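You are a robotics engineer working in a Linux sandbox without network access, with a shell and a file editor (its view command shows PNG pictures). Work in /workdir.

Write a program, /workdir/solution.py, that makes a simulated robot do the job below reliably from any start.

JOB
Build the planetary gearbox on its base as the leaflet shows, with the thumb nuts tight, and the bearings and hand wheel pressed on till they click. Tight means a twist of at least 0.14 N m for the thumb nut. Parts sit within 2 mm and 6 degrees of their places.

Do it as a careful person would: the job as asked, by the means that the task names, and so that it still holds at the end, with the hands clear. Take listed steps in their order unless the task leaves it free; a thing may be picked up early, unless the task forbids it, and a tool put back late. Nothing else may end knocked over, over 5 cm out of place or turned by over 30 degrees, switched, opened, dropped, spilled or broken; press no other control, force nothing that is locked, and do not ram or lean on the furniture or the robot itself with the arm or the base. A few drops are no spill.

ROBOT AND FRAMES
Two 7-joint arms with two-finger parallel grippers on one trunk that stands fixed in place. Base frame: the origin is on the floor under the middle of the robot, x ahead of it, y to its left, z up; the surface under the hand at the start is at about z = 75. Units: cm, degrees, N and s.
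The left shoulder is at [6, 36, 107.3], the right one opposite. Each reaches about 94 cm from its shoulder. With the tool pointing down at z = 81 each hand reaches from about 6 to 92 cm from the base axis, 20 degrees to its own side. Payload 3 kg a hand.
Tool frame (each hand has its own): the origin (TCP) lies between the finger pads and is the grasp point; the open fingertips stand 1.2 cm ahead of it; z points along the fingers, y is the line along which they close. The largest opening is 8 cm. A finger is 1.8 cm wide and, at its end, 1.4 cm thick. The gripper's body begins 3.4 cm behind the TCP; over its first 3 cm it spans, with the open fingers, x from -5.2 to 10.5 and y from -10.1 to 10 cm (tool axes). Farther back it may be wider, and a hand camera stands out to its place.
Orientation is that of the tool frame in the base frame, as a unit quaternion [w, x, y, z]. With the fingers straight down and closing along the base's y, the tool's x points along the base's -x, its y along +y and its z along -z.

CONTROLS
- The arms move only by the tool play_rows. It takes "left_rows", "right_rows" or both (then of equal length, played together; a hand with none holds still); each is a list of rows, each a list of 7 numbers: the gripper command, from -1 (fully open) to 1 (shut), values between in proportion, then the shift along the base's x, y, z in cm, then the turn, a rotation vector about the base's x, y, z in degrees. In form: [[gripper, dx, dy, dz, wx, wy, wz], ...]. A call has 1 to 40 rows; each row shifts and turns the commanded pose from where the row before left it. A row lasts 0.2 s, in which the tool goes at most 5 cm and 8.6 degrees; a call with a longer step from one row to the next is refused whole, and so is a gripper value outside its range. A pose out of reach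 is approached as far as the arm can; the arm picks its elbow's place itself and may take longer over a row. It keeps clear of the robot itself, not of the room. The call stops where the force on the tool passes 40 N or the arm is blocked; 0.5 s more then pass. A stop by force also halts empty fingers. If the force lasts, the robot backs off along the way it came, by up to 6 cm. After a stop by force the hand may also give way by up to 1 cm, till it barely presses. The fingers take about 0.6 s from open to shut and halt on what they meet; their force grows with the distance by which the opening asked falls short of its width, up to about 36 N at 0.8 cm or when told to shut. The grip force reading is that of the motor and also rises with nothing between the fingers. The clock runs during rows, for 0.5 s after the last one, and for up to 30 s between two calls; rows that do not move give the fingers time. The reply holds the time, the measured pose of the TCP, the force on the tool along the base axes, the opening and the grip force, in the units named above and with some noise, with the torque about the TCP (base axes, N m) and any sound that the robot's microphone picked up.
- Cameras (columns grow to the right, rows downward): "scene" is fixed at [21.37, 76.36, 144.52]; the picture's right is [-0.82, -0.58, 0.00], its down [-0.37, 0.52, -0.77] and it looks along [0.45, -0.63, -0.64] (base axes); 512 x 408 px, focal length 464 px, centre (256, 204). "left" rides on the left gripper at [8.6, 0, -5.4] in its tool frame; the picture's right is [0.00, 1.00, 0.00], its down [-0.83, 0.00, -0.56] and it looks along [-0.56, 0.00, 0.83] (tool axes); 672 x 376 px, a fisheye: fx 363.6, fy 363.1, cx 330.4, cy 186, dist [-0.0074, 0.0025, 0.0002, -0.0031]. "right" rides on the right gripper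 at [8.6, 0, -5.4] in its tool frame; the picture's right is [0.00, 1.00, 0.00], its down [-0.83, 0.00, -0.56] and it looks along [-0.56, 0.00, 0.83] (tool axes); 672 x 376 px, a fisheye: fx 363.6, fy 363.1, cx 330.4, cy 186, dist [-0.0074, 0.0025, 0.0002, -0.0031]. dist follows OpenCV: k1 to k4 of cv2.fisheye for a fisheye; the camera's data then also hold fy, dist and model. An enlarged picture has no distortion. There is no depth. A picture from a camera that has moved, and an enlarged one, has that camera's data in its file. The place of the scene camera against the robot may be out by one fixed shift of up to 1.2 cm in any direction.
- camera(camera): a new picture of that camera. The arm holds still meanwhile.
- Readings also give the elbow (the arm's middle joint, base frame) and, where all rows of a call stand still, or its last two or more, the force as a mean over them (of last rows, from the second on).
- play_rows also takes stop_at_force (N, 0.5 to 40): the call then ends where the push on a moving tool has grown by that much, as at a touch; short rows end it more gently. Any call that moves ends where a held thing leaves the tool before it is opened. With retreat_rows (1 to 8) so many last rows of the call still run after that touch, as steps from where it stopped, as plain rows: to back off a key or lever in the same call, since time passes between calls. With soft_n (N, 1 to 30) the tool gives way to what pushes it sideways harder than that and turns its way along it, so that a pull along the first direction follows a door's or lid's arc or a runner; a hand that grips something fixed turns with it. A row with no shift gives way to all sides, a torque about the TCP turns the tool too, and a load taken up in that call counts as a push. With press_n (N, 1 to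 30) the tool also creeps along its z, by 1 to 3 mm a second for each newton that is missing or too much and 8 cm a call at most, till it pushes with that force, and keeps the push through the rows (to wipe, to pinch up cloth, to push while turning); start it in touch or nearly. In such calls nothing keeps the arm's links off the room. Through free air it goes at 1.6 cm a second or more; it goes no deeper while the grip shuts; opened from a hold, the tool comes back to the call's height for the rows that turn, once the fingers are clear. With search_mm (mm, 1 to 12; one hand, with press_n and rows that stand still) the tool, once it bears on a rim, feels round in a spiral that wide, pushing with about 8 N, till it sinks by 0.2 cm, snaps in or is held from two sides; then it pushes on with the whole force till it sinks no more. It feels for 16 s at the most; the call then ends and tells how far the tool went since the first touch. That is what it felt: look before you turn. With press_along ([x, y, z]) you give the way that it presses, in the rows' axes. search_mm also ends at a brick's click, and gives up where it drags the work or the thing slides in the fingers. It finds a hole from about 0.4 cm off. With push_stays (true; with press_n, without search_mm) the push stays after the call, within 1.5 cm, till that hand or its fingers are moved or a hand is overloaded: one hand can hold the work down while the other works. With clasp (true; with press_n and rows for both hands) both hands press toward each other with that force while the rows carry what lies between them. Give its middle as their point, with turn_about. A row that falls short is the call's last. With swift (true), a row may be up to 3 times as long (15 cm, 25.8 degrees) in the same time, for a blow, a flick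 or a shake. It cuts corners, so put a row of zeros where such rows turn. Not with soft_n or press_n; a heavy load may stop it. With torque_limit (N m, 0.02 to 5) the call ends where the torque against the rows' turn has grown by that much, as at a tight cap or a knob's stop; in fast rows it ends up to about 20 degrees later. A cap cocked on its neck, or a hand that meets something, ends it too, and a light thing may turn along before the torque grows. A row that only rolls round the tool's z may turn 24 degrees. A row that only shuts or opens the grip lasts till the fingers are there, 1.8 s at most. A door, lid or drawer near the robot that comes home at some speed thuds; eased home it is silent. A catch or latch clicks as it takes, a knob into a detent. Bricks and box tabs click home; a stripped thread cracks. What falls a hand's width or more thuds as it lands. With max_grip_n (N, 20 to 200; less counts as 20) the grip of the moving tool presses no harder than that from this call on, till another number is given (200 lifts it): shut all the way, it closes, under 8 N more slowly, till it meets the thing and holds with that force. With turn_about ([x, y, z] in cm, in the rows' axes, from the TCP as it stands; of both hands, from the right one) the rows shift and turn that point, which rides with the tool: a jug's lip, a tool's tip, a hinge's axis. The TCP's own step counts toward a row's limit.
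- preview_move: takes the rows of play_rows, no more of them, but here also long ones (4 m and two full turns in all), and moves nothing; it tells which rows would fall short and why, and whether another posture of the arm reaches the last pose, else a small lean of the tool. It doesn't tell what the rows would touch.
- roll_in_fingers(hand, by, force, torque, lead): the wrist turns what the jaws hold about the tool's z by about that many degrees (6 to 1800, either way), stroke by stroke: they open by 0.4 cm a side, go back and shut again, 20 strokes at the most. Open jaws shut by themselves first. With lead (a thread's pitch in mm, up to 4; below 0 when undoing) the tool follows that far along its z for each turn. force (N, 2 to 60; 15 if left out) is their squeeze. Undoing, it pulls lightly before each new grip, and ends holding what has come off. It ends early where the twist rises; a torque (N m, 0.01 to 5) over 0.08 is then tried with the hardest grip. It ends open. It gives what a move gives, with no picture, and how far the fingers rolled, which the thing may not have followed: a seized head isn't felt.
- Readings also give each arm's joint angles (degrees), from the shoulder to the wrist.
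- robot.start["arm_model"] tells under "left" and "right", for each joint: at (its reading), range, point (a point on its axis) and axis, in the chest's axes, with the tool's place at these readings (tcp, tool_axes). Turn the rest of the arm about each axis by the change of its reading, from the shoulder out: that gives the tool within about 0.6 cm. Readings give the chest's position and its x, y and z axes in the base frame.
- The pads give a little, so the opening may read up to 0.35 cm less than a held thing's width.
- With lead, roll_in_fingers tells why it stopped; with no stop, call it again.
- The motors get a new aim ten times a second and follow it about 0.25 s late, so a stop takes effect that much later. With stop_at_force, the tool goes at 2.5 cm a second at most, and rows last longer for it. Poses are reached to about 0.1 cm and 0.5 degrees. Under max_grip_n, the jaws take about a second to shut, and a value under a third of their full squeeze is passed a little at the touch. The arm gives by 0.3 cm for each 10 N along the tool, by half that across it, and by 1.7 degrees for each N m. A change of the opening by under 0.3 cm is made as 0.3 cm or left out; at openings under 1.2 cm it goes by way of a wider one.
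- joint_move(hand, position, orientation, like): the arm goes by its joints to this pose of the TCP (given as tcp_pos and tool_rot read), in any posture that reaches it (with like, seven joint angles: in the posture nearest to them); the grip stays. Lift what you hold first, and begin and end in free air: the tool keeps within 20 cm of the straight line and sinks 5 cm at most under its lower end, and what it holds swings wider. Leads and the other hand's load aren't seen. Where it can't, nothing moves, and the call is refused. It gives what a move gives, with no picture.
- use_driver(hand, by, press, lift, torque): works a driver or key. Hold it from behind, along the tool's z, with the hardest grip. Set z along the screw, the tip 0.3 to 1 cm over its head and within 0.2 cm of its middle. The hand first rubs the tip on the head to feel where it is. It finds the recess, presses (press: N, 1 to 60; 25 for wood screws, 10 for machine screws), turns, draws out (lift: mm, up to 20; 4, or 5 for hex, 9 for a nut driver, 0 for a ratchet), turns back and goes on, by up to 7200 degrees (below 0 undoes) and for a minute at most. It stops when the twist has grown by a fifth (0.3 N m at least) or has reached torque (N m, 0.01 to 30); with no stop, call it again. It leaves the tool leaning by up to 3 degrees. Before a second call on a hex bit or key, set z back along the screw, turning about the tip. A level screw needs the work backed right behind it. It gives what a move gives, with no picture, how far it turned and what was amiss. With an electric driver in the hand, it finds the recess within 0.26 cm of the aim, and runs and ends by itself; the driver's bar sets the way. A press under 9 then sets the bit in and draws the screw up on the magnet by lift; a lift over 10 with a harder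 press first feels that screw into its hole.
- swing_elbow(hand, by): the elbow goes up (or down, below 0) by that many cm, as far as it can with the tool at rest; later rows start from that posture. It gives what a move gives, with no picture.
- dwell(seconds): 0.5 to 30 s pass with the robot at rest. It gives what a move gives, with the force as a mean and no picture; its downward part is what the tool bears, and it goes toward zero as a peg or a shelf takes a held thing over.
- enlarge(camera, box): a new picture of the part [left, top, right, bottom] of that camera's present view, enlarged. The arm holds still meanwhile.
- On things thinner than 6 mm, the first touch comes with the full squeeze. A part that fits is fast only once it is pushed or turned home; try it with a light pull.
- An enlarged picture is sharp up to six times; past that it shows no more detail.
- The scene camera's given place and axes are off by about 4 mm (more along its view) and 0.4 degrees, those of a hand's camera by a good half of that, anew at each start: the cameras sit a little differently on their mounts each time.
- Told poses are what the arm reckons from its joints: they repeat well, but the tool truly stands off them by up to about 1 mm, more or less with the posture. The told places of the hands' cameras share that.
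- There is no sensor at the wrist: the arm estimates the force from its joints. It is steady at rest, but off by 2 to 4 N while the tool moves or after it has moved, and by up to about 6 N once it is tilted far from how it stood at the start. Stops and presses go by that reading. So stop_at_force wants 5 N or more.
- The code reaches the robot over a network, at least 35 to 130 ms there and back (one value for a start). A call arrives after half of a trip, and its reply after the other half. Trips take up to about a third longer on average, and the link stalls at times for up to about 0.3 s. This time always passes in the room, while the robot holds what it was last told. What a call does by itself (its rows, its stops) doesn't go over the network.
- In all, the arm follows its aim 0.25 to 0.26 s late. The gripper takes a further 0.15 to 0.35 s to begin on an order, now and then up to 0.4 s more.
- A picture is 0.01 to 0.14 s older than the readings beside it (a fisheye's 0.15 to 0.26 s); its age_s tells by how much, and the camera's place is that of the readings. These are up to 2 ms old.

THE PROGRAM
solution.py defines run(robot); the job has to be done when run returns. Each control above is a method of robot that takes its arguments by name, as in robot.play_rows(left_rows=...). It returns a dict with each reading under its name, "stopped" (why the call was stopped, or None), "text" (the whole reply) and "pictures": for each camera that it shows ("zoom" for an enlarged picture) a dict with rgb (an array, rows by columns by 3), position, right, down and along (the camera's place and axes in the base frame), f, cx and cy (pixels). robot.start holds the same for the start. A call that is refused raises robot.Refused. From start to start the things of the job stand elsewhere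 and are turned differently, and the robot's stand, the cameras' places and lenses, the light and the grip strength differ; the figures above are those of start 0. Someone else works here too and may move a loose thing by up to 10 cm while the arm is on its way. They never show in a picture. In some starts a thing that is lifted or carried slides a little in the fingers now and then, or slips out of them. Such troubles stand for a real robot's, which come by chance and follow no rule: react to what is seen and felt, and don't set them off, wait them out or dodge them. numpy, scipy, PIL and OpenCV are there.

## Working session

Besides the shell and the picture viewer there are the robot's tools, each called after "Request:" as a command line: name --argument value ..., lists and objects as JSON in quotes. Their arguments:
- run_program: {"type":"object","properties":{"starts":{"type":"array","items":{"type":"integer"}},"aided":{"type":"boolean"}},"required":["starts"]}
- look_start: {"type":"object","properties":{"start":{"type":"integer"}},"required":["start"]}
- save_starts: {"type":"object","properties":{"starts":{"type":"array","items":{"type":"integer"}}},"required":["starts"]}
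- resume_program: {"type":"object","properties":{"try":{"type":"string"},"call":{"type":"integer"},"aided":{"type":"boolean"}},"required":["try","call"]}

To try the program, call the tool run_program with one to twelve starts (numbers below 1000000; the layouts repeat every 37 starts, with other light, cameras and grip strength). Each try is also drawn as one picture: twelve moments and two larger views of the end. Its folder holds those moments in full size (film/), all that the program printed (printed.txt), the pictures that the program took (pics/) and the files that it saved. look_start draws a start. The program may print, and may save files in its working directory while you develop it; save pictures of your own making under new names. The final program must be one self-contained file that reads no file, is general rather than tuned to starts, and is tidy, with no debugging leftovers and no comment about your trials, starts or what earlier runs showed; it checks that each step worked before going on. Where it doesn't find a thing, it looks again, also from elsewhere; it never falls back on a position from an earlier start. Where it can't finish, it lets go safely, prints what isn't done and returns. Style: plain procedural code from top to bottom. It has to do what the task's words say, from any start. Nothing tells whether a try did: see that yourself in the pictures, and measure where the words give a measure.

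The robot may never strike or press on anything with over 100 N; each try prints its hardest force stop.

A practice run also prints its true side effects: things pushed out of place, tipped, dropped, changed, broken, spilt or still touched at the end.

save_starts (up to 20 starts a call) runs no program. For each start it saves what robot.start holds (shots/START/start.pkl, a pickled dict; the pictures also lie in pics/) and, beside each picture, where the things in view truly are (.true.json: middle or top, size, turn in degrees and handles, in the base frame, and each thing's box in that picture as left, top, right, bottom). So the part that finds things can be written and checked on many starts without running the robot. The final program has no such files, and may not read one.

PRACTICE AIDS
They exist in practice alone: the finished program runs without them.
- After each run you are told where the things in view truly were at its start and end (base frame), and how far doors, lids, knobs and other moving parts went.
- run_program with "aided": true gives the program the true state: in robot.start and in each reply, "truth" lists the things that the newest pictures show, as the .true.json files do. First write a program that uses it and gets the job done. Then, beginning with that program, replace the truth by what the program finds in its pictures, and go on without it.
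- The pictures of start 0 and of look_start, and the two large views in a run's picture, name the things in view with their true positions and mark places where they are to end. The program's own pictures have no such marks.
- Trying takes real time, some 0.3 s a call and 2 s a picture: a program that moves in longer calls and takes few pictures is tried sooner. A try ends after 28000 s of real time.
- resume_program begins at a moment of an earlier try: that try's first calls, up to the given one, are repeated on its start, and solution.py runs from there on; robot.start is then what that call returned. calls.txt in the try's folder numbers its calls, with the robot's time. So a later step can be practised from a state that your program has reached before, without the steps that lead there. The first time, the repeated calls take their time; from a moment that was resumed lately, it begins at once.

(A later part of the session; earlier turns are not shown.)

```bash
cd /workdir && cat src/c_detect.py src/d_arm.py
```

```text
CELL = 0.25
GRID = np.dstack(np.meshgrid(np.arange(44, 108, CELL), np.arange(-72, 76, CELL), indexing="ij"))
# Per paint: its hue, how far the hue may be off, and the least saturation.
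HUES = {"yellow": (47, 14, 0.58), "orange": (17, 8, 0.65), "red": (0, 9, 0.65), "blue": (225, 20, 0.45),
        "green": (123, 25, 0.42), "teal": (175, 20, 0.5), "purple": (266, 20, 0.45), "brass": (35, 15, 0.45)}
# Per part: how many there are, and the patch it makes: paint, inner and outer radius, height.
KIT = {"base": (1, "black", 0, 3.0, 1.6), "bearing": (2, "rubber", 0.75, 1.3, 0.85),
       "output carrier": (1, "white", 0, 2.25, 1.5), "upper carrier": (1, "green", 0, 2.25, 0.6),
       "planet": (6, "yellow", 0, 0.9, 0.8), "sun gear": (1, "orange", 0, 0.9, 1.0), "input gear": (1, "red", 0, 0.9, 0.9),
       "ring gear": (2, "blue", 2.2, 3.1, 0.7), "spacer ring": (1, "white", 2.5, 3.1, 0.7), "cover": (1, "teal", 0, 3.0, 0.6),
       "thumb nut": (3, "black", 0, 1.1, 0.8), "hand wheel": (1, "purple", 0, 1.5, 1.0)}


def disc(radius):
    reach = int(np.ceil(radius))
    return (np.hypot(*np.mgrid[-reach:reach + 1, -reach:reach + 1]) <= radius).astype(np.uint8)


def grown(mask, radius):
    return cv2.distanceTransform((~mask).astype(np.uint8), cv2.DIST_L2, 5) <= radius


def table_scale(view):
    """Pixels to a cm on the table, in the middle of the picture."""
    return view["f"] * -view["axes"][2, 2] / (view["eye"][2] - TABLE)


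def layers(view):
    """Where the picture shows each paint, edges, and bare table or tray; "open" is where no finger is in the way."""
    if "layers" not in view:
        smooth = cv2.GaussianBlur(view["rgb"], (0, 0), 1)
        hue, saturation, value = cv2.cvtColor(smooth.astype(np.float32) / 255, cv2.COLOR_RGB2HSV).transpose(2, 0, 1)
        usual = cv2.medianBlur(smooth.max(2), 151) / 255
        level = np.log(cv2.GaussianBlur(value, (0, 0), 1) + 0.06)
        steepness = np.hypot(cv2.Sobel(level, -1, 1, 0), cv2.Sobel(level, -1, 0, 1)) / 8 * table_scale(view)
        found = {paint: (np.abs(wrap(hue - middle)) < off) & (saturation > least) & (value > 0.25 * usual)
                 for paint, (middle, off, least) in HUES.items()}
        found["black"] = (value < 0.45 * usual) & (value * saturation < 0.15 * usual)
        found["rubber"] = (value < 0.75 * cv2.morphologyEx(value, cv2.MORPH_CLOSE, disc(0.4 * table_scale(view)))) & (
            value < 0.8 * usual) & (value * saturation < 0.2 * usual)
        found["white"] = (value > 1.13 * usual) & (saturation < 0.2)
        found["clutter"] = (value < 0.45 * usual) | (saturation > 0.55)
        found["bare"] = (steepness < 0.6) & ~found["clutter"]
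        warmth = (smooth @ [1.0, 1.0, -2.0]) / (smooth.sum(2) + 10.0) * ~found["clutter"]
        nearby = [cv2.GaussianBlur(layer.astype(np.float32), (0, 0), 25) for layer in (warmth, ~found["clutter"])]
        found["warmth"] = np.clip((warmth - nearby[0] / (nearby[1] + 0.01)) / 0.03, -1, 1) * ~found["clutter"]
        found["open"] = ~grown(backdrop(view, view["carried"])[0] > 0, 22)
        view["layers"] = {name: layer * found["open"] for name, layer in found.items()}
    return view["layers"]


def on_grid(view, picture, height):
    """The picture as it falls on the grid's cells at the given height."""
    pixels = project(view, np.dstack([GRID, np.full(GRID.shape[:2], height)])).astype(np.float32)
    return cv2.remap(picture.astype(np.float32), pixels, None, cv2.INTER_LINEAR)


def mosaic(views, pictures, height):
    """One picture for each view, put together on the grid, each cell from the nearest camera that sees it."""
    distances = [np.linalg.norm(GRID - view["eye"][:2], axis=2) + 1e3 * (on_grid(view, layers(view)["open"], height) < 0.99)
                 for view in views]
    return np.choose(np.argmin(distances, 0), [on_grid(view, picture, height) for view, picture in zip(views, pictures)])


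def peaks(response, least, apart):
    """The grid cells at which the response has its peaks, the highest first."""
    cells = np.argwhere((response > least) & (response >= cv2.dilate(response, disc(3))))
    chosen = []
    for cell in cells[np.argsort(-response[tuple(cells.T)])]:
        if all(np.linalg.norm(cell - other) * CELL > apart for other in chosen):
            chosen.append(cell)
    return [tuple(cell) for cell in chosen]


def find_front_edge(views):
    """The x at which the table begins."""
    bare = mosaic(views, [layers(view)["bare"] for view in views], TABLE)
    seen = mosaic(views, [layers(view)["open"] for view in views], TABLE)
    return float(GRID[np.argmax(bare.sum(1) / (seen.sum(1) + 1) > 0.6), 0, 0])


def find_trays(views):
    """The trays, which are bluer than the table round them."""
    warmth = mosaic(views, [layers(view)["warmth"] for view in views], TABLE + 0.7)
    offsets = np.dstack(np.mgrid[-88:89, -88:89]) * CELL
    best, angles = np.zeros_like(warmth), np.zeros_like(warmth)
    for angle in range(-90, 90):
        outside = (np.abs(offsets @ turn(angle)[:2, :2]) - [10.5, 17.0]).max(2)
        kernel = outside * np.exp(-(outside / 0.7) ** 2)
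        kernel = np.where(kernel > 0, kernel / kernel[kernel > 0].sum(), kernel / -kernel[kernel < 0].sum())
        response = cv2.filter2D(warmth, -1, kernel, borderType=cv2.BORDER_CONSTANT)
        angles[response > best] = angle
        best = np.maximum(best, response)
    return [thing("tray", [*GRID[cell], TABLE], angles[cell]) for cell in peaks(best, 0.6, 19)[:2]]


def floor_at(trays, place):
    return TRAY if any((np.abs((place[:2] - tray["p"][:2]) @ tray["R"][:2, :2]) < [10.0, 16.55]).all() for tray in trays) else TABLE


def patches(view, kind, front):
    """Places on the table where the picture has a patch of the part's paint and size."""
    count, paint, inner, outer, height = KIT[kind]
    radius = np.hypot(*np.mgrid[-24:25, -24:25]) * CELL
    body = (radius >= inner) & (radius <= outer)
    around = ((radius > 1.3 * outer + 0.5) & (radius < 1.3 * outer + 1.5)) | (radius < inner - 1)
    response = cv2.filter2D(on_grid(view, layers(view)[paint], TRAY + height), -1, body / body.sum() - around / around.sum())
    cells = peaks(response * (GRID[..., 0] > front) * (GRID[..., 0] < 96), 0.25, 1.5 * outer)
    return [GRID[cell] for cell in cells[:count + (2 if outer > 2 else 8)]]


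def paint_agreement(view, part, others):
    """Near 1 where the part's paint fills its shape in the picture, and ends at its outline."""
    masks, paint = layers(view), KIT[part["kind"]][1]
    index, table = render(view, [part, *others])
    shape = (table[:, 2] == 1)[index]
    scale = view["f"] / np.linalg.norm(part["p"] - view["eye"])
    around = grown(shape, 0.6 * scale) & ~grown(shape, 0.25 * scale)
    painted = shape & (table[:, 1] == PAINT_NUMBER[paint])[index]
    agreement = masks[paint][painted].sum() / (painted.sum() + 1) - masks[paint][around].sum() / (around.sum() + 1)
    if part["kind"] == "thumb nut":
        core = grown(shape & (table[:, 1] == PAINT_NUMBER["brass"])[index], 2)
        agreement *= min(1, 0.3 + 5 * masks["brass"][core].sum() / (core.sum() + 1))
    return float(agreement)


def sightings(views, kinds, trays, front, known):
    """All that may be a part of these kinds, apart from the known ones, each with its picture; the likeliest first."""
    found = []
    for view in views:
        for kind in kinds:
            for place in patches(view, kind, front):
                if all(np.linalg.norm(place - other["p"][:2]) > KIT[other["kind"]][3] for other in known):
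                    part = match(view, thing(kind, [*place, floor_at(trays, place)]), trays, 0.5 + KIT[kind][3] / 6)
                    found.append((part | dict(score=part["score"] * paint_agreement(view, part, trays)), view))
    return sorted(found, key=lambda pair: -pair[0]["score"])


def find_parts(views, wanted, trays, front, known):
    """Finds in wide pictures up to wanted[kind] parts of each kind that lie flat."""
    parts = []
    for part, _ in sightings(views, wanted, trays, front, known):
        apart = all(np.linalg.norm((part["p"] - other["p"])[:2]) > KIT[part["kind"]][3] + KIT[other["kind"]][3] - 0.6 for other in parts)
        if part["score"] > 0.22 and apart and sum(other["kind"] == part["kind"] for other in parts) < wanted[part["kind"]]:
            parts.append(part)
    return parts


def map_table(views, things, front):
    """Which cells are bare once the given things are away, and points on top of all else that lies about."""
    shapes = [render(view, things)[0] > 0 for view in views]
    explained = [grown(shape, 0.7 * table_scale(view)) for view, shape in zip(views, shapes)]
    on_table = GRID[..., 0] > front
    bare = mosaic(views, [layers(view)["bare"] | mask for view, mask in zip(views, explained)], TRAY) > 0.5
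    clutter = mosaic(views, [layers(view)["clutter"] & ~mask for view, mask in zip(views, explained)], TRAY) > 0.5
    clutter = cv2.morphologyEx((clutter & on_table).astype(np.uint8), cv2.MORPH_CLOSE, disc(2))
    depth = cv2.distanceTransform(clutter, cv2.DIST_L2, 5) * CELL
    return bare & on_table, np.dstack([GRID, TABLE + np.clip(3 * depth - 1, 0.7, 4.5)])[depth > 0]


DOWN = np.diag([-1.0, 1.0, -1.0])
TIP = 1.2
CRUISE = 87.5
SIDES = {"left": 1, "right": -1}


class Setback(Exception):
    """The present try at a step has failed, and the step is to be begun again."""


def note(job, reply):
    job.now.update(reply)
    if any(line.startswith("heard") and ("snap" in line or "click" in line) for line in reply["text"].splitlines()):
        job.clicked = True
    return reply


def holder(job):
    """The hand that holds a part, if any."""
    return next((hand for hand in SIDES if job.arms[hand].held), None)


def tool_axes(yaw, lean=0.0):
    """Fingers down; at yaw 0 the camera is on the robot's side, and a lean above 0 is toward the camera."""
    return turn(yaw) @ turn(-lean, "y") @ DOWN


def tool_pose(job, hand):
    w, x, y, z = job.now[hand + "_tool_rot"]
    return np.array(job.now[hand + "_tcp_pos"], float), Rotation.from_quat([x, y, z, w]).as_matrix()


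def force_on(job, hand):
    return np.array(job.now[hand + "_wrist_force"], float)


def held_part(job, hand):
    """Where the thing in this hand is now."""
    place, axes = tool_pose(job, hand)
    held = job.arms[hand].held
    return held | dict(p=place + axes @ held["p"], R=axes @ held["R"])


def take_hold(job, hand, part):
    place, axes = tool_pose(job, hand)
    job.arms[hand].held = part | dict(p=(part["p"] - place) @ axes, R=axes.T @ part["R"])


def resume_aim(job, hand):
    """Takes the commanded pose to be the measured one, as it is after a stop."""
    arm = job.arms[hand]
    arm.p, arm.R = tool_pose(job, hand)
    arm.yaw += wrap(bearing_of(arm.R[:, 1]) - 90 - arm.yaw)
    arm.lean = float(np.degrees(np.arcsin(arm.R[:, 2] @ toward(arm.yaw))))


def rest(job, hand):
    note(job, job.robot.dwell(seconds=0.5))
    resume_aim(job, hand)
    held = job.arms[hand].held
    if held and job.now[hand + "_gripper_width"] < GRIPS[held["kind"]][0] - 0.55:
        job.arms[hand].held, job.dropped = None, True
        raise Setback(f"the {held['kind']} slipped out of the fingers")


def play(job, hand, steps, **options):
    rows = [[job.arms[hand].jaws, *map(float, step)] for step in steps]
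    return note(job, job.robot.play_rows(**{hand + "_rows": rows}, **options))


def glide(job, hand, place, yaw=None, lean=None, pace=4.0, **options):
    """A straight move, `pace` cm a row. Tells whether it got to its end."""
    arm = job.arms[hand]
    start = np.array([*arm.p, arm.yaw, arm.lean])
    end = np.array([*place, arm.yaw if yaw is None else yaw, arm.lean if lean is None else lean])
    count = int(np.ceil(max(np.linalg.norm((end - start)[:3]) / pace, np.linalg.norm((end - start)[3:]) / 7.5, 1)))
    share = np.ones(count) if count < 3 or pace < 1 else np.array([0.3, 0.7, *np.ones(count - 1), 0.7, 0.3])
    points = start + np.outer(np.cumsum(share) / share.sum(), end - start)
    for i in range(0, len(points), 40):
        steps = []
        for point in points[i:i + 40]:
            axes = tool_axes(*point[3:])
            steps.append([*(point[:3] - arm.p), *Rotation.from_matrix(axes @ arm.R.T).as_rotvec(degrees=True)])
            arm.p, arm.R, arm.yaw, arm.lean = point[:3], axes, point[3], point[4]
        reply = play(job, hand, steps, **options)
        if reply["stopped"] or "out of reach" in reply["text"]:
            arm.yaw = min(points[i:i + 40, 3], key=lambda y: abs(wrap(bearing_of(tool_pose(job, hand)[1][:, 1]) - 90 - y)))
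            rest(job, hand)
            return False
    return True


def spin(job, hand, by):
    """Turns the upright tool about its own axis, anticlockwise from above."""
    arm, count = job.arms[hand], int(abs(by) // 22) + 1
    if play(job, hand, [[0, 0, 0, 0, 0, by / count]] * count)["stopped"]:
        arm.yaw += by / 2
        set_jaws(job, hand, job.now[hand + "_gripper_width"] + 0.8 * (not arm.held))
        rest(job, hand)
        raise Setback(f"the {hand} hand met something as it turned")
    arm.yaw += by
    arm.R = turn(by) @ arm.R


def set_jaws(job, hand, opening):
    job.arms[hand].jaws = float(np.clip(1 - opening / 4, -1, 1))
    play(job, hand, np.zeros((3, 6)))
    return job.now[hand + "_gripper_width"]


def spare_reach(job, hand, tip, axes):
    """How much farther from the shoulder the wrist could be."""
    flange = tip - (20.7 + TIP) * axes[:, 2] - job.arms[hand].shoulder
    axial = flange @ axes[:, 2]
    return 71.9 - float(np.hypot(axial, np.sqrt(flange @ flange - axial ** 2) - 8.8))


def outward_yaw(job, hand, place):
    """The yaw that turns the camera to the arm's shoulder."""
    return bearing_of(place - job.arms[hand].shoulder)


def distance_from(job, hand, place):
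    return np.linalg.norm(place[..., :2] - job.arms[hand].shoulder[:2], axis=-1)


def within_reach(job, hand, place, yaw, lean):
    """The place, drawn toward the shoulder as far as the arm needs."""
    axes = tool_axes(yaw, lean)
    return place - toward(outward_yaw(job, hand, place), max(0.6 - spare_reach(job, hand, place + TIP * axes[:, 2], axes), 0))


def travel(job, hand, place, yaw, lean=0.0, height=CRUISE):
    """Goes up to `height`, across, and down to the place, or as near to it as the arm reaches."""
    arm, place = job.arms[hand], within_reach(job, hand, np.array(place, float), yaw, lean)
    if arm.p[2] < height - 0.5:
        glide(job, hand, within_reach(job, hand, np.array([*arm.p[:2], height]), arm.yaw, arm.lean), pace=2.5)
    above = within_reach(job, hand, np.array([*place[:2], max(height, place[2])]), yaw, lean)
    way = np.linspace([*arm.p, arm.yaw, arm.lean], [*above, yaw, lean], 12)
    # A leaning hand reaches less far at other yaws, so it may have to turn upright and nearer to the shoulder.
    short = max(np.linalg.norm(within_reach(job, hand, point[:3], *point[3:]) - point[:3]) for point in way[1:-1])
    if short > 0.3:
        for point in way[[0, -1]]:
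            inward = toward(outward_yaw(job, hand, point[:3]), max(distance_from(job, hand, point) - 77, 0))
            glide(job, hand, point[:3] - inward, point[3], 0)
    arrived = glide(job, hand, above, yaw, lean) and (place[2] > height - 0.1 or glide(job, hand, place, pace=2.0))
    rest(job, hand)
    if not arrived:
        raise Setback(f"the {hand} hand did not get to {place.round()}")


def park(job, hand):
    if not job.arms[hand].parked:
        travel(job, hand, [58, 45 * SIDES[hand], 104], 0)
        job.arms[hand].parked = True


def call_on(job, hand):
    """Gets the other hand out of this one's way."""
    park(job, "left" if hand == "right" else "right")
    job.arms[hand].parked = False


def remounted(view, mount):
    """The view with its camera's pose corrected for how the camera sits on its mount."""
    eye, axes = view["told"]
    error = Rotation.from_rotvec(mount[3:] @ axes, degrees=True).as_matrix()
    return view | dict(eye=eye + mount[:3] @ axes, axes=axes @ error.T)


def take_picture(job, hand, box):
    picture = job.robot.enlarge(camera=hand, box=[int(v) for v in box])["pictures"]["zoom"]
    left, _, right = np.linalg.svd(np.array([picture["right"], picture["down"], picture["along"]], float))
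    place, axes = tool_pose(job, hand)
    width = job.now[hand + "_gripper_width"]
    fingers = [dict(kind="finger", p=place + axes @ [0, side * width / 2, TIP], R=axes @ np.diag([-side, side, -1.0]))
               for side in (1, -1)]
    view = dict(rgb=picture["rgb"], told=(np.array(picture["position"], float), left @ right), f=picture["f"],
                centre=np.array([picture["cx"], picture["cy"]]) - 0.5, gradients={}, fingers=fingers, hand=hand,
                carried=[held_part(job, hand)] if job.arms[hand].held else [])
    return remounted(view, job.arms[hand].mount)


def look(job, hand, centre, radius):
    """An enlarged picture of what lies within `radius` of `centre`."""
    arm = job.arms[hand]
    place, axes = tool_pose(job, hand)
    ray = arm.lens_axes @ ((centre - place) @ axes - arm.lens_place)
    off_axis = np.hypot(ray[0], ray[1]) + 1e-9
    middle = arm.lens_centre + arm.lens_f * np.arctan2(off_axis, ray[2]) * ray[:2] / off_axis
    half = np.clip(arm.lens_f * np.arctan(radius / np.linalg.norm(ray)), 54, arm.lens_size[1] / 2)
    middle = np.clip(middle, half, arm.lens_size - half)
    return take_picture(job, hand, (*(middle - half), *(middle + half)))


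def new_job(robot):
    job = SimpleNamespace(robot=robot, now=dict(robot.start), arms={}, clicked=False, stale=True, dropped=False, base_lost=False,
                          base_near=False, base=None, stack=[], loose=[], trays=[], stands=[])
    for hand in SIDES:
        picture = robot.start["pictures"][hand]
        place, axes = tool_pose(job, hand)
        job.arms[hand] = SimpleNamespace(
            yaw=0.0, jaws=-1.0, held=None, grip=None, tries_left=0, parked=False, calibrated=False, mount=np.zeros(6),
            lens_place=(picture["position"] - place) @ axes,
            lens_axes=np.array([picture["right"], picture["down"], picture["along"]]) @ axes, lens_f=picture["f"],
            lens_centre=np.array([picture["cx"], picture["cy"]]), lens_size=np.array(picture["rgb"].shape[1::-1]),
            shoulder=np.array(robot.start["chest position"]) + robot.start["arm_model"][hand]["point"][0])
        resume_aim(job, hand)
    return job
```

```bash
cd /workdir && cat src/e_plan.py src/f_survey.py
```

```text
# Boxes in the tool frame: from x, to x, from y, to y, and how far above the fingertips each begins.
FINGER_BOXES = np.array([[-0.9, 0.9, 0.0, 1.45, 0.0], [-0.9, 0.9, 0.3, 2.05, 1.7], [-0.9, 0.9, 0.8, 2.6, 2.5],
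                         [-1.1, 1.1, 1.0, 2.65, 3.3]])
BODY_BOXES = np.array([[-1.97, 1.97, -10.1, 10.1, 4.6], [-5.2, 0, -2.5, 2.5, 5.7], [7.0, 10.5, -3.0, 3.0, 4.6],
                       [0, 10.5, -3.0, 3.0, 7.6]])
# Per part: the width gripped, the hand's yaws against the part's, the farthest offset along the pads,
# and the heights of the fingertips over the part's underside, the best first.
GRIPS = {"bearing": (3.0, (0,), 0.45, (0.1, 0.38)),
         "output carrier": (4.5, range(0, 120, 5), 0.45, (0.75, 1.1)),
         "upper carrier": (4.5, range(0, 360, 10), 0.45, (0.08, 0.4)),
         "planet": (1.86, (10, 30), 0.3, (0.3, 0.55)),
         "sun gear": (0.89, (0, 90, 180, 270), 0.3, (1.45,)),
         "input gear": (0.96, (0, 10, 20, 30), 0.0, (2.4,)),
         "ring gear": (5.96, (0, 60), 0.6, (0.12, 0.3)),
         "spacer ring": (5.96, (0, 60), 0.6, (0.08,)),
         "cover": (5.96, (0, 60), 0.6, (0.08,)),
         "thumb nut": (2.12, (0,), 0.3, (0.5,)),
         "hand wheel": (2.96, (0,), 0.3, (0.8,))}
YAW_RANGE = {"left": (-195, 105), "right": (-105, 195)}
SMALL_LEANS = (0, 4, -4, 7, -8, 10, -12)
LARGE_LEANS = (0, 6, -6, 12, -12, -18, -24, -30, -36, -42)


def surface_points(kind):
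    points = []
    grid = np.mgrid[-6:6.1:0.6, -6:6.1:0.6].reshape(2, -1).T
    for solid in SHAPES[kind]:
        rim = np.vstack([loop[::2] for loop in solid["points"]])
        inside = [point for point in grid
                  if sum(cv2.pointPolygonTest(loop.astype(np.float32), point, False) > 0 for loop in solid["loops"]) == 1]
        points.append(np.pad(np.vstack([rim, *inside]), ((0, 0), (0, 1)), constant_values=solid["top"]))
        for level in np.arange(solid["top"] - 0.7, solid["foot"] + 0.7, -0.7):
            points.append(np.pad(rim, ((0, 0), (0, 1)), constant_values=level))
    return np.vstack(points)


SURFACES = {kind: surface_points(kind) for kind in SHAPES}


def surface_of(part):
    return SURFACES[part["kind"]] @ part["R"].T + part["p"]


def height_of(part):
    return max(solid["top"] for solid in SHAPES[part["kind"]])


def middle_of(part):
    return part["p"] + part["R"][:, 2] * height_of(part) / 2


def radius_of(part):
    return float(np.linalg.norm(surface_of(part) - middle_of(part), axis=1).max())


def neighbours(job, part):
    near = [other for other in (job.base, *job.stack, *job.loose, *job.stands)
            if other and other is not part and np.linalg.norm(other["p"] - part["p"]) < 18]
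    return near + job.trays


def obstacles(job, place, part):
    """Points on all but the part that a hand might touch whose fingertips are at the place."""
    things = [other for other in neighbours(job, dict(p=place)) if other is not part]
    points = np.vstack([job.clutter, *map(surface_of, things)])
    distance = np.linalg.norm((points - place)[:, :2], axis=1)
    return points[(distance < 13) & (points[:, 2] > place[2] + np.where(distance < 7.5, -0.8, 1.2))]


def clearance(points, tip, axes, shut, opened):
    """The least gap between the points and a hand that comes straight down to `tip` and moves its fingers there."""
    if not len(points):
        return 9.0
    x, y, z = ((points - tip) @ axes).T
    y = np.abs(y)
    boxes = np.vstack([FINGER_BOXES + [0, 0, shut / 2, opened / 2, 0], BODY_BOXES]).T[:, :, None]
    passed = x + np.maximum(-z - boxes[4], 0) * axes[2, 0] / axes[2, 2]
    # A light touch under the fingertips does no harm, so a small gap there is as good as a larger one elsewhere.
    under = (boxes[4] + z) * np.where(boxes[4], 1, 4)
    gaps = [boxes[0] - np.maximum(x, passed), np.minimum(x, passed) - boxes[1], boxes[2] - y, y - boxes[3], under]
    return float(np.max(gaps, 0).min())


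def like_yaws(pose):
    """The yaws at which a part would be as good as in this pose."""
    return yaw_of(pose) + np.array(pose.get("turns", np.arange(0, 360, SYMMETRY.get(pose["kind"], 10))))


def lean_on(part, grip, yaw):
    """The hand's lean for this grip: it follows a part that lies askew."""
    return grip.lean + slope_along(part, yaw)


def fingertips(part, grip, yaw):
    sag = GRIPS[part["kind"]][0] / 2 * abs(part["R"][:, 2] @ toward(yaw + 90))
    return part["p"] + tool_axes(yaw, slope_along(part, yaw)) @ [grip.offset, 0, -grip.height] - sag * UP


def best_approach(job, hand, pose, grip, points, gap, liked=None, spare=0.8):
    """Of the yaws that give this grip on a part in this pose: the best one's merit, its clearance, and the yaw."""
    width = GRIPS[pose["kind"]][0]
    outward = outward_yaw(job, hand, pose["p"])
    low, high = np.add(YAW_RANGE[hand], outward)
    liked = outward if liked is None else liked
    best = (-np.inf, -np.inf, None)
    yaws = low + (like_yaws(pose) + grip.turn - low) % 360
    for yaw in sorted(yaws[yaws < high], key=lambda y: abs(y - liked)):
        lean, cross_slope = lean_on(pose, grip, yaw), abs(slope_along(pose, yaw + 90))
        cost = 0.15 * ((yaw - liked) / 90) ** 2 + 0.05 * cross_slope
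        if 0.45 - cost <= best[0] or not -44 < lean < 14 or cross_slope > 15:
            continue
        tip, axes = fingertips(pose, grip, yaw), tool_axes(yaw, lean)
        if spare_reach(job, hand, tip, axes) > spare:
            room = clearance(points, tip, axes, width, width + gap)
            if pose["kind"] in ("planet", "ring gear", "spacer ring", "cover"):
                own = surface_of(pose | dict(R=pose["R"] @ turn(yaw - grip.turn - yaw_of(pose))))
                jutting = own[np.abs((own - tip) @ axes[:, 1]) > width / 2 + 0.05]
                room = min(room, 0.1 + clearance(jutting, tip, axes, width, width + gap))
            best = max(best, (min(room, 0.45) - cost - 3 * max(0.15 - room, 0), room, yaw))
    return best


def plan_grip(job, hand, part, goal, leans, least_room=0.03):
    """A grip that has room both where the part lies and where it goes, or None. A part askew has to be laid flat first."""
    if askew(part) and not goal.get("free"):
        return None
    width, turns, farthest, heights = GRIPS[part["kind"]]
    offsets = np.arange(-farthest, farthest + 0.01, 0.15)
    if goal.get("centred"):
        offsets, leans = (0,), (0,)
    grips = [SimpleNamespace(turn=angle, offset=offset - 0.01 * lean, height=height + 0.014 * abs(lean), lean=lean,
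                             cost=0.25 * offset ** 2 + 0.015 * abs(lean) + 0.3 * width * (height - heights[0]))
             for angle in turns for offset in offsets for height in heights for lean in leans]
    here, there = [obstacles(job, end["p"] + heights[0] * UP, part) for end in (part, goal)]
    best, best_merit = None, -np.inf
    for grip in sorted(grips, key=lambda g: g.cost):
        if 0.9 - grip.cost <= best_merit + 0.03:
            break
        take_merit, take_room, grip.take_yaw = best_approach(job, hand, part, grip, here, 0.9)
        if take_room > least_room and take_merit + 0.45 - grip.cost > best_merit:
            liked = grip.take_yaw if abs(grip.lean) > 12 else None
            put_merit, put_room, grip.put_yaw = best_approach(job, hand, goal, grip, there, 0.45, liked)
            if put_room > 0.03 and put_merit + take_merit - grip.cost > best_merit:
                best, best_merit = grip, put_merit + take_merit - grip.cost
                grip.rooms = (take_room, put_room)
    return best


def free_spots(job, part, hands):
    """Poses for the part on bare table or tray, the easiest for these hands first."""
    free = (job.bare & (GRID[..., 0] > job.front + 1)).astype(np.uint8)
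    for other in (job.base, *job.loose, *job.stands, *job.trays):
        if other is not part:
            outline = (SHAPES[other["kind"]][other["kind"] == "output carrier"]["loops"][0] @ other["R"][:2, :2].T
                       + other["p"][:2] - GRID[0, 0]) / CELL
            cv2.drawContours(free, [outline[:, ::-1].round().astype(np.int32)], 0, 0, 4 if other["kind"] == "tray" else -1)
    room = cv2.distanceTransform(free, cv2.DIST_L2, 5) * CELL - np.linalg.norm(SURFACES[part["kind"]][:, :2], axis=1).max()
    merit = 50 + np.minimum(room, 3.5) - 0.02 * np.linalg.norm(GRID - part["p"][:2], axis=2)
    merit -= 0.5 * np.maximum(11 - np.linalg.norm(GRID - job.base["p"][:2], axis=2), 0)
    for hand, far in zip(hands, (77, 77 + 5 * (hands[0] != hands[1]))):
        merit -= 0.6 * np.maximum(distance_from(job, hand, GRID) - far, 0)
    merit *= room > 0.3
    spots = []
    while len(spots) < 10 and merit.max() > 0:
        place = GRID[np.unravel_index(merit.argmax(), merit.shape)]
        spots.append(thing(part["kind"], [*place, floor_at(job.trays, place)]) | dict(turns=np.arange(0, 360, 10), free=True))
        merit *= np.linalg.norm(GRID - place, axis=2) > 2.5
    return spots


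# Where the hands go for wide pictures: x, y to the hand's own side, and yaw. The second round is for what is missing.
SURVEY_ROUNDS = [{"left": [(62, 22, 0), (62, 50, 0)], "right": [(62, 5, 0), (62, 33, 0)]},
                 {"left": [(74, 10, 0), (74, 38, 0), (68, 62, 0)], "right": [(74, 18, 0), (72, 48, 0)]}]
WIDE_BOX = (170, 0, 490, 320)


def wide_views(job, poses):
    views = []
    for hand in SIDES:
        call_on(job, hand)
        if job.arms[hand].jaws > -1 and not job.arms[hand].held:
            glide(job, hand, [*job.arms[hand].p[:2], max(job.arms[hand].p[2], CRUISE)])
            set_jaws(job, hand, 8)
        for x, y, yaw in poses[hand]:
            travel(job, hand, [x, y * SIDES[hand], 106], yaw)
            views.append(take_picture(job, hand, WIDE_BOX))
    return views


def still_loose(job):
    """How many parts of each kind should be lying about."""
    taken = [part["kind"] for part in (job.base, *job.stack, *(arm.held for arm in job.arms.values())) if part]
    return {kind: entry[0] - taken.count(kind) for kind, entry in KIT.items() if entry[0] > taken.count(kind)}


def carried_along(job, base):
    """The built parts as they would stand with the base in this pose."""
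    change = base["R"] @ job.base["R"].T
    return [part | dict(p=base["p"] + change @ (part["p"] - job.base["p"]), R=change @ part["R"]) for part in job.stack]


def shift_base(job, base):
    """The base, and with it all that is built on it, has been seen in a new pose."""
    for part, carried in zip(job.stack, carried_along(job, base)):
        part.update(carried)
    job.base.update(base)


def find_base(job, view, span, turns):
    """The base as this picture shows it, within `span` of where it is thought to be."""
    trials = []
    for angle in turns:
        base = job.base | dict(R=turn(angle) @ job.base["R"])
        trials.append(search(view, base, carried_along(job, base) + view["carried"], span, step=max(0.1, span / 30)))
    trials.sort(key=score_of)
    return max((fit([view], base, carried_along(job, base) + view["carried"], rise=0.1, reach=0.4) for base in trials[-4:]), key=score_of)


def add_stray(job, views, kind):
    """Where a part of this kind shows badly or not at all, looks for one that has fallen and does not lie flat."""
    sure = [part for part in job.loose if part["kind"] == kind and part["score"] > 0.5]
    if len(sure) == still_loose(job).get(kind, 0):
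        return
    rest_of_them = [part for part in job.loose if part["kind"] != kind] + sure
    best = dict(score=0.4)
    for part, view in sightings(views, [kind], job.trays, job.front, [job.base, *sure])[:6]:
        others = [other for other in (job.base, *job.stack, *rest_of_them) if np.linalg.norm(other["p"] - part["p"]) < 12]
        seen = match_askew(view, part, others + job.trays, 0.9)
        best = max(best, seen | dict(score=seen["score"] * paint_agreement(view, seen, others), stray=True), key=score_of)
    if "stray" in best:
        doubtful = [part for part in job.loose if part["kind"] == kind and part["score"] <= 0.5]
        job.loose = rest_of_them + [best] + [part for part in doubtful if np.linalg.norm(part["p"] - best["p"]) > 2.5]


def take_stock(job, views):
    """Finds the trays, the loose parts and the clutter anew. Tells whether every part was seen."""
    if job.base_lost:
        base = max((find_base(job, view, 12, range(-180, 180, 6)) for view in views), key=score_of)
        if base["score"] > 0.45:
            shift_base(job, base)
            job.base_lost = job.base_near = False
    views = [view | dict(carried=view["carried"] + job.stack) for view in views]
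    job.front, job.trays = find_front_edge(views), find_trays(views)
    wanted = still_loose(job)
    job.loose = find_parts(views, wanted, job.trays, job.front, [job.base] if job.base else [])
    if job.base:
        add_stray(job, views, STEPS[len(job.stack)][0])
    complete = len(job.loose) >= sum(wanted.values())
    job.base = job.base or next((part for part in job.loose if part["kind"] == "base"), None)
    job.loose = [part for part in job.loose if part is not job.base]
    things = [part for part in (job.base, *job.stack, *job.loose, *job.stands, *job.trays) if part]
    job.bare, job.clutter = map_table(views, things, job.front)
    return complete and not job.base_lost


def survey(job):
    views = []
    for poses in SURVEY_ROUNDS:
        views += wide_views(job, poses)
        if take_stock(job, views):
            break
    if not job.base or job.base_lost:
        raise Setback("the base is not to be seen")
    job.stale = False


def solve_mount(views, part, others):
    """Finds the camera's mount error from views of one level part. Gives it with the part's pose."""
    x = np.zeros(12 + 3 * len(views))
    spread = [0.3] * 3 + [0.4] * 3 + [2, 2, 0.08, 0.03, 0.03, 10] + [0.02] * (3 * len(views))
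    for reach in (0.5, 0.4, 0.3, 0.25, 0.2, 0.12, 0.08, 0.06, 0.05):
        rows, offsets, weights = [], [], []
        for i, view in enumerate(views):
            view = remounted(view, x[:6])
            trial = moved(part, x[6:12] + [*x[12 + 3 * i:15 + 3 * i], 0, 0, 0])
            edges = visible_edges(view, trial, backdrop(view, others))
            offset, weight = measure_edges(view, edges, reach)
            block = np.zeros((len(offset), len(x)))
            block[:, :6] = -(pose_rows(edges, dict(p=view["eye"])).reshape(-1, 3) @ view["axes"].T).reshape(-1, 6)
            block[:, 6:12] = pose_rows(edges, trial)
            block[:, 12 + 3 * i:15 + 3 * i] = edges["slope"]
            rows.append(block / edges["scale"])
            offsets.append(offset / edges["scale"])
            weights.append(weight)
        x += robust_solve(np.vstack(rows), np.concatenate(offsets), np.concatenate(weights), reach / 3, spread, x)
    return x[:6], moved(part, x[6:12])


def calibrate(job, hand):
    """Looks at a large part from three sides, to learn how the hand's camera sits on its mount."""
    large = [job.base, *(part for part in job.loose if part["kind"] in ("ring gear", "cover"))]
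    part = min(large, key=lambda p: distance_from(job, hand, p["p"]) - 12 * (p is job.base))
    others, views = neighbours(job, part), []
    call_on(job, hand)
    for angle, height, back in ((0, 93, 3), (-80, 88, 0), (80, 88, 0)):
        yaw = outward_yaw(job, hand, part["p"]) + angle
        travel(job, hand, [*(part["p"] - toward(yaw, back))[:2], height], yaw)
        views.append(look(job, hand, middle_of(part), min(radius_of(part) + 1, 7.5)))
    seen = [fit([view], search(view, part, others, 0.8), others) for view in views]
    mount, pose = solve_mount(views, part | dict(p=np.mean([p["p"] for p in seen], 0)), others)
    if min(fit([remounted(view, mount)], pose, others, slide=0.02)["score"] for view in views) < 0.35:
        job.stale = True
        raise Setback(f"the {part['kind']} did not show clearly")
    job.arms[hand].mount, job.arms[hand].calibrated = mount, True
    part.update(pose)
```

```bash
cd /workdir && cat src/g_handle.py
```

```text
NEARBY = np.array([[0, 0, 0], [0, 1, 0], [0, -1, 0], [1.6, 0, 0], [-1.6, 0, 0]])


def measure_part(job, hand, part, first):
    """Measures a lying part from where the hand is. The first look also doubts how it is turned and that it lies flat."""
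    view, others = look(job, hand, middle_of(part), radius_of(part) + (0.9 if first else 0.3)), neighbours(job, part)
    found = match(view, part, others, 0.9) if first else search(view, part, others, 0.3, (0, -5, 5))
    freedom = dict(rise=0.2, tilt=3) if askew(part) else dict(rise=0.03)
    seen = best_fit(view, found, others, 0.1 * NEARBY, **freedom)
    if first:
        seen = likeliest_turn(view, seen, others)
    if first and seen["score"] < 0.7:
        leaning = match_askew(view, seen, others, 0.9)
        seen = leaning if leaning["score"] > seen["score"] + 0.15 else seen
    if seen["score"] < 0.45:
        job.stale = True
        raise Setback(f"the {part['kind']} is not where it was")
    part.update(seen)


def revise_grip(arm):
    """Brings the planned grip into line with how the part is in fact held."""
    axes = tool_axes(0, arm.grip.lean)
    arm.grip.offset, _, arm.grip.height = axes @ (TIP * UP - arm.held["p"]) * [-1, 1, 1]
    if arm.held["kind"] in SYMMETRY:
        arm.grip.turn = -bearing_of(axes @ arm.held["R"][:, 0])


def measure_held(job, hand):
    """Measures how the held thing sits in the fingers; it may have slid in them."""
    held, axes = held_part(job, hand), tool_pose(job, hand)[1]
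    view = look(job, hand, middle_of(held) - 0.2 * UP, radius_of(held) + 0.5)
    aside = 0.11 * NEARBY @ axes.T
    shifts = [shift - slide * UP for slide in (0, 0.25, 0.5, -0.25, 0.75, 1.0) for shift in aside[:3 if slide else 5]]
    seen = best_fit(view, held, neighbours(job, held), shifts, rise=0.15, tilt=2)
    if seen["score"] < 0.4:
        rest(job, hand)
        raise Setback(f"the {held['kind']} does not show clearly in the fingers")
    if held["kind"] == "sun gear":
        # Of the turns at which the teeth look alike, it has the one that lays its square flat on the pads.
        seen["R"] = min((seen["R"] @ turn(angle) for angle in range(0, 360, 40)),
                        key=lambda R: abs(wrap(bearing_of(R[:, 0]) - bearing_of(axes[:, 1]), 90)))
    if convincing(seen):
        take_hold(job, hand, seen)
        revise_grip(job.arms[hand])


def tool_place(part, grip, yaw):
    return fingertips(part, grip, yaw) - TIP * tool_axes(yaw, lean_on(part, grip, yaw))[:, 2]


def find_grip(job, hand, part, goal, leans):
    """The best grip; where the part lies cramped, one that may brush past a rim or a lead."""
    return plan_grip(job, hand, part, goal, leans) or plan_grip(job, hand, part, goal, leans, -0.25)


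def pick_up(job, hand, part, goal, grip):
    """Takes the part with about the given grip, which a closer look may change."""
    arm, width = job.arms[hand], GRIPS[part["kind"]][0]
    call_on(job, hand)
    travel(job, hand, [*part["p"][:2], CRUISE], grip.take_yaw, lean_on(part, grip, grip.take_yaw))
    measure_part(job, hand, part, True)
    grip = find_grip(job, hand, part, goal, sorted({grip.lean, 0.7 * grip.lean, np.clip(1.15 * grip.lean, -43, 12)}))
    if not grip:
        raise Setback(f"the {part['kind']} does not lie as the grip needs it")
    set_jaws(job, hand, width + 0.9)
    yaw, before = grip.take_yaw, yaw_of(part)
    above = surface_of(part)[:, 2].max() + 0.8 - fingertips(part, grip, yaw)[2]
    travel(job, hand, tool_place(part, grip, yaw) + above * UP, yaw, lean_on(part, grip, yaw), arm.p[2])
    measure_part(job, hand, part, False)
    yaw += wrap(yaw_of(part) - before) if part["kind"] in SYMMETRY else 0
    place = tool_place(part, grip, yaw)
    glide(job, hand, [*place[:2], arm.p[2] - 0.3], yaw, lean_on(part, grip, yaw), pace=0.3)
    if not glide(job, hand, place, pace=0.3, stop_at_force=9) and arm.p[2] > place[2] + 0.25:
        raise Setback(f"the fingers met something beside the {part['kind']}")
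    if abs(set_jaws(job, hand, 0) - width + 0.15) > 0.4:
        set_jaws(job, hand, width + 0.9)
        raise Setback(f"the fingers did not close on the {part['kind']}")
    off_middle = (tool_pose(job, hand)[0] - part["p"]) @ arm.R[:, 1]
    take_hold(job, hand, part | dict(p=part["p"] + off_middle * arm.R[:, 1]))
    arm.grip, arm.tries_left = grip, 0 if askew(part) else 2
    job.loose = [other for other in job.loose if other is not part]
    if part["kind"] == "output carrier" and not job.stands:
        job.stands.append(thing("stand", part["p"]))
    glide(job, hand, place + 3 * UP, pace=1.0)
    rest(job, hand)
    measure_held(job, hand)


def hold_pose(job, hand, goal):
    """The place and yaw of the tool that bring the held thing to the goal."""
    held, grip = job.arms[hand].held, job.arms[hand].grip
    yaw = grip.put_yaw
    if held["kind"] in SYMMETRY:
        yaw += min(wrap(like_yaws(goal) - bearing_of(tool_axes(yaw, grip.lean) @ held["R"][:, 0])), key=abs)
    return goal["p"] - tool_axes(yaw, grip.lean) @ held["p"], yaw


def aim_at(job, hand, goal):
    """Chooses the yaw at which the hand, gripping as it does, puts its part at the goal. Tells whether there is one."""
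    arm = job.arms[hand]
    points = obstacles(job, goal["p"] + arm.grip.height * UP, None)
    _, room, yaw = best_approach(job, hand, goal, arm.grip, points, 0.45, arm.grip.put_yaw, 0.4)
    arm.grip.put_yaw = yaw if room > -0.05 else arm.grip.put_yaw
    return room > -0.05


def carry_to(job, hand, goal, above=0.0, **options):
    place, yaw = hold_pose(job, hand, goal)
    return glide(job, hand, place + above * UP, yaw, job.arms[hand].grip.lean, **options)


def miss(job, hand, goal):
    return held_part(job, hand)["p"] - goal["p"]


def safe_height(job, hand):
    """A height of the tool at which it and what it holds pass over the gearbox."""
    arm = job.arms[hand]
    top = max(part["p"][2] + height_of(part) for part in (job.base, *job.stack))
    hang = arm.held["p"][2] + radius_of(arm.held) * np.sin(np.radians(abs(arm.grip.lean))) if arm.held else 0
    return top + 1.2 + max(TIP, hang)


def let_go(job, hand):
    """Opens the fingers a little and draws them up. Gives the thing where it was left."""
    arm = job.arms[hand]
    part, arm.held = held_part(job, hand), None
    set_jaws(job, hand, max(GRIPS[part["kind"]][0] + 0.45, 1.3))
    glide(job, hand, arm.p + 1.2 * UP, pace=0.4)
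    glide(job, hand, [*arm.p[:2], max(86.0, arm.p[2] + 1)], pace=2.0)
    return part


def set_down(job, hand, spot):
    place, yaw = hold_pose(job, hand, spot)
    travel(job, hand, place + 2 * UP, yaw, job.arms[hand].grip.lean, safe_height(job, hand))
    try:
        measure_held(job, hand)
    except Setback:
        if not job.arms[hand].held:
            raise
    carry_to(job, hand, spot, 0.6, pace=0.5, stop_at_force=9)
    carry_to(job, hand, spot, 0.0, pace=0.12, stop_at_force=7)
    part = let_go(job, hand)
    job.loose.append(thing(part["kind"], [*part["p"][:2], spot["p"][2]], yaw_of(part)))


def put_away(job, hand):
    """Sets the held part down on a free spot."""
    for spot in free_spots(job, held_part(job, hand), (hands_for(job, job.base["p"], 200)[0], hand)):
        if aim_at(job, hand, spot):
            return set_down(job, hand, spot)
    raise Setback("there is no free spot to set a part down")


def hands_for(job, place, farthest):
    """The hands that have the place within that distance of their shoulder, the nearer first."""
    return sorted((hand for hand in SIDES if distance_from(job, hand, place) < farthest), key=lambda h: distance_from(job, h, place))


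def plan_ferry(job, part, goal, builders, leans):
    """A hand, a spot and a grip to bring the part to where a builder can take it on to its goal, or None."""
    without = SimpleNamespace(**vars(job) | dict(loose=[other for other in job.loose if other is not part]))
    for builder in builders:
        for hand in hands_for(job, part["p"], 94):
            for spot in free_spots(job, part, (builder, hand)):
                grip = find_grip(job, hand, part, spot, LARGE_LEANS)
                if grip and plan_grip(without, builder, thing(part["kind"], spot["p"], grip.put_yaw - grip.turn), goal, leans):
                    return hand, spot, grip


def fetch(job, goal):
    """Gets a part for the goal into a hand that can put it there, and gives that hand."""
    hand = holder(job)
    if hand:
        job.arms[hand].tries_left -= 1
        if job.arms[hand].tries_left >= 0 and aim_at(job, hand, goal):
            return hand
        put_away(job, hand)
    for leans, farthest in ((SMALL_LEANS, 83), (SMALL_LEANS, 83), (LARGE_LEANS, 88), (LARGE_LEANS, 88)):
        builders = hands_for(job, goal["p"], farthest)
        parts = [part for part in job.loose if part["kind"] == goal["kind"]]
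        # One that has fallen may lie on others, so it is taken first.
        parts = [part for part in parts if part.get("stray")] or parts
        if not builders or not parts:
            continue
        parts.sort(key=lambda part: distance_from(job, builders[0], part["p"]))
        for hand in builders:
            for part in parts:
                grip = plan_grip(job, hand, part, goal, leans)
                if grip:
                    pick_up(job, hand, part, goal, grip)
                    return hand
        ferry = plan_ferry(job, parts[0], goal, builders, leans)
        if ferry:
            hand, spot, grip = ferry
            pick_up(job, hand, parts[0], spot, grip)
            set_down(job, hand, spot)
    job.dropped = True
    raise Setback(f"no {goal['kind']} is to be had")
```

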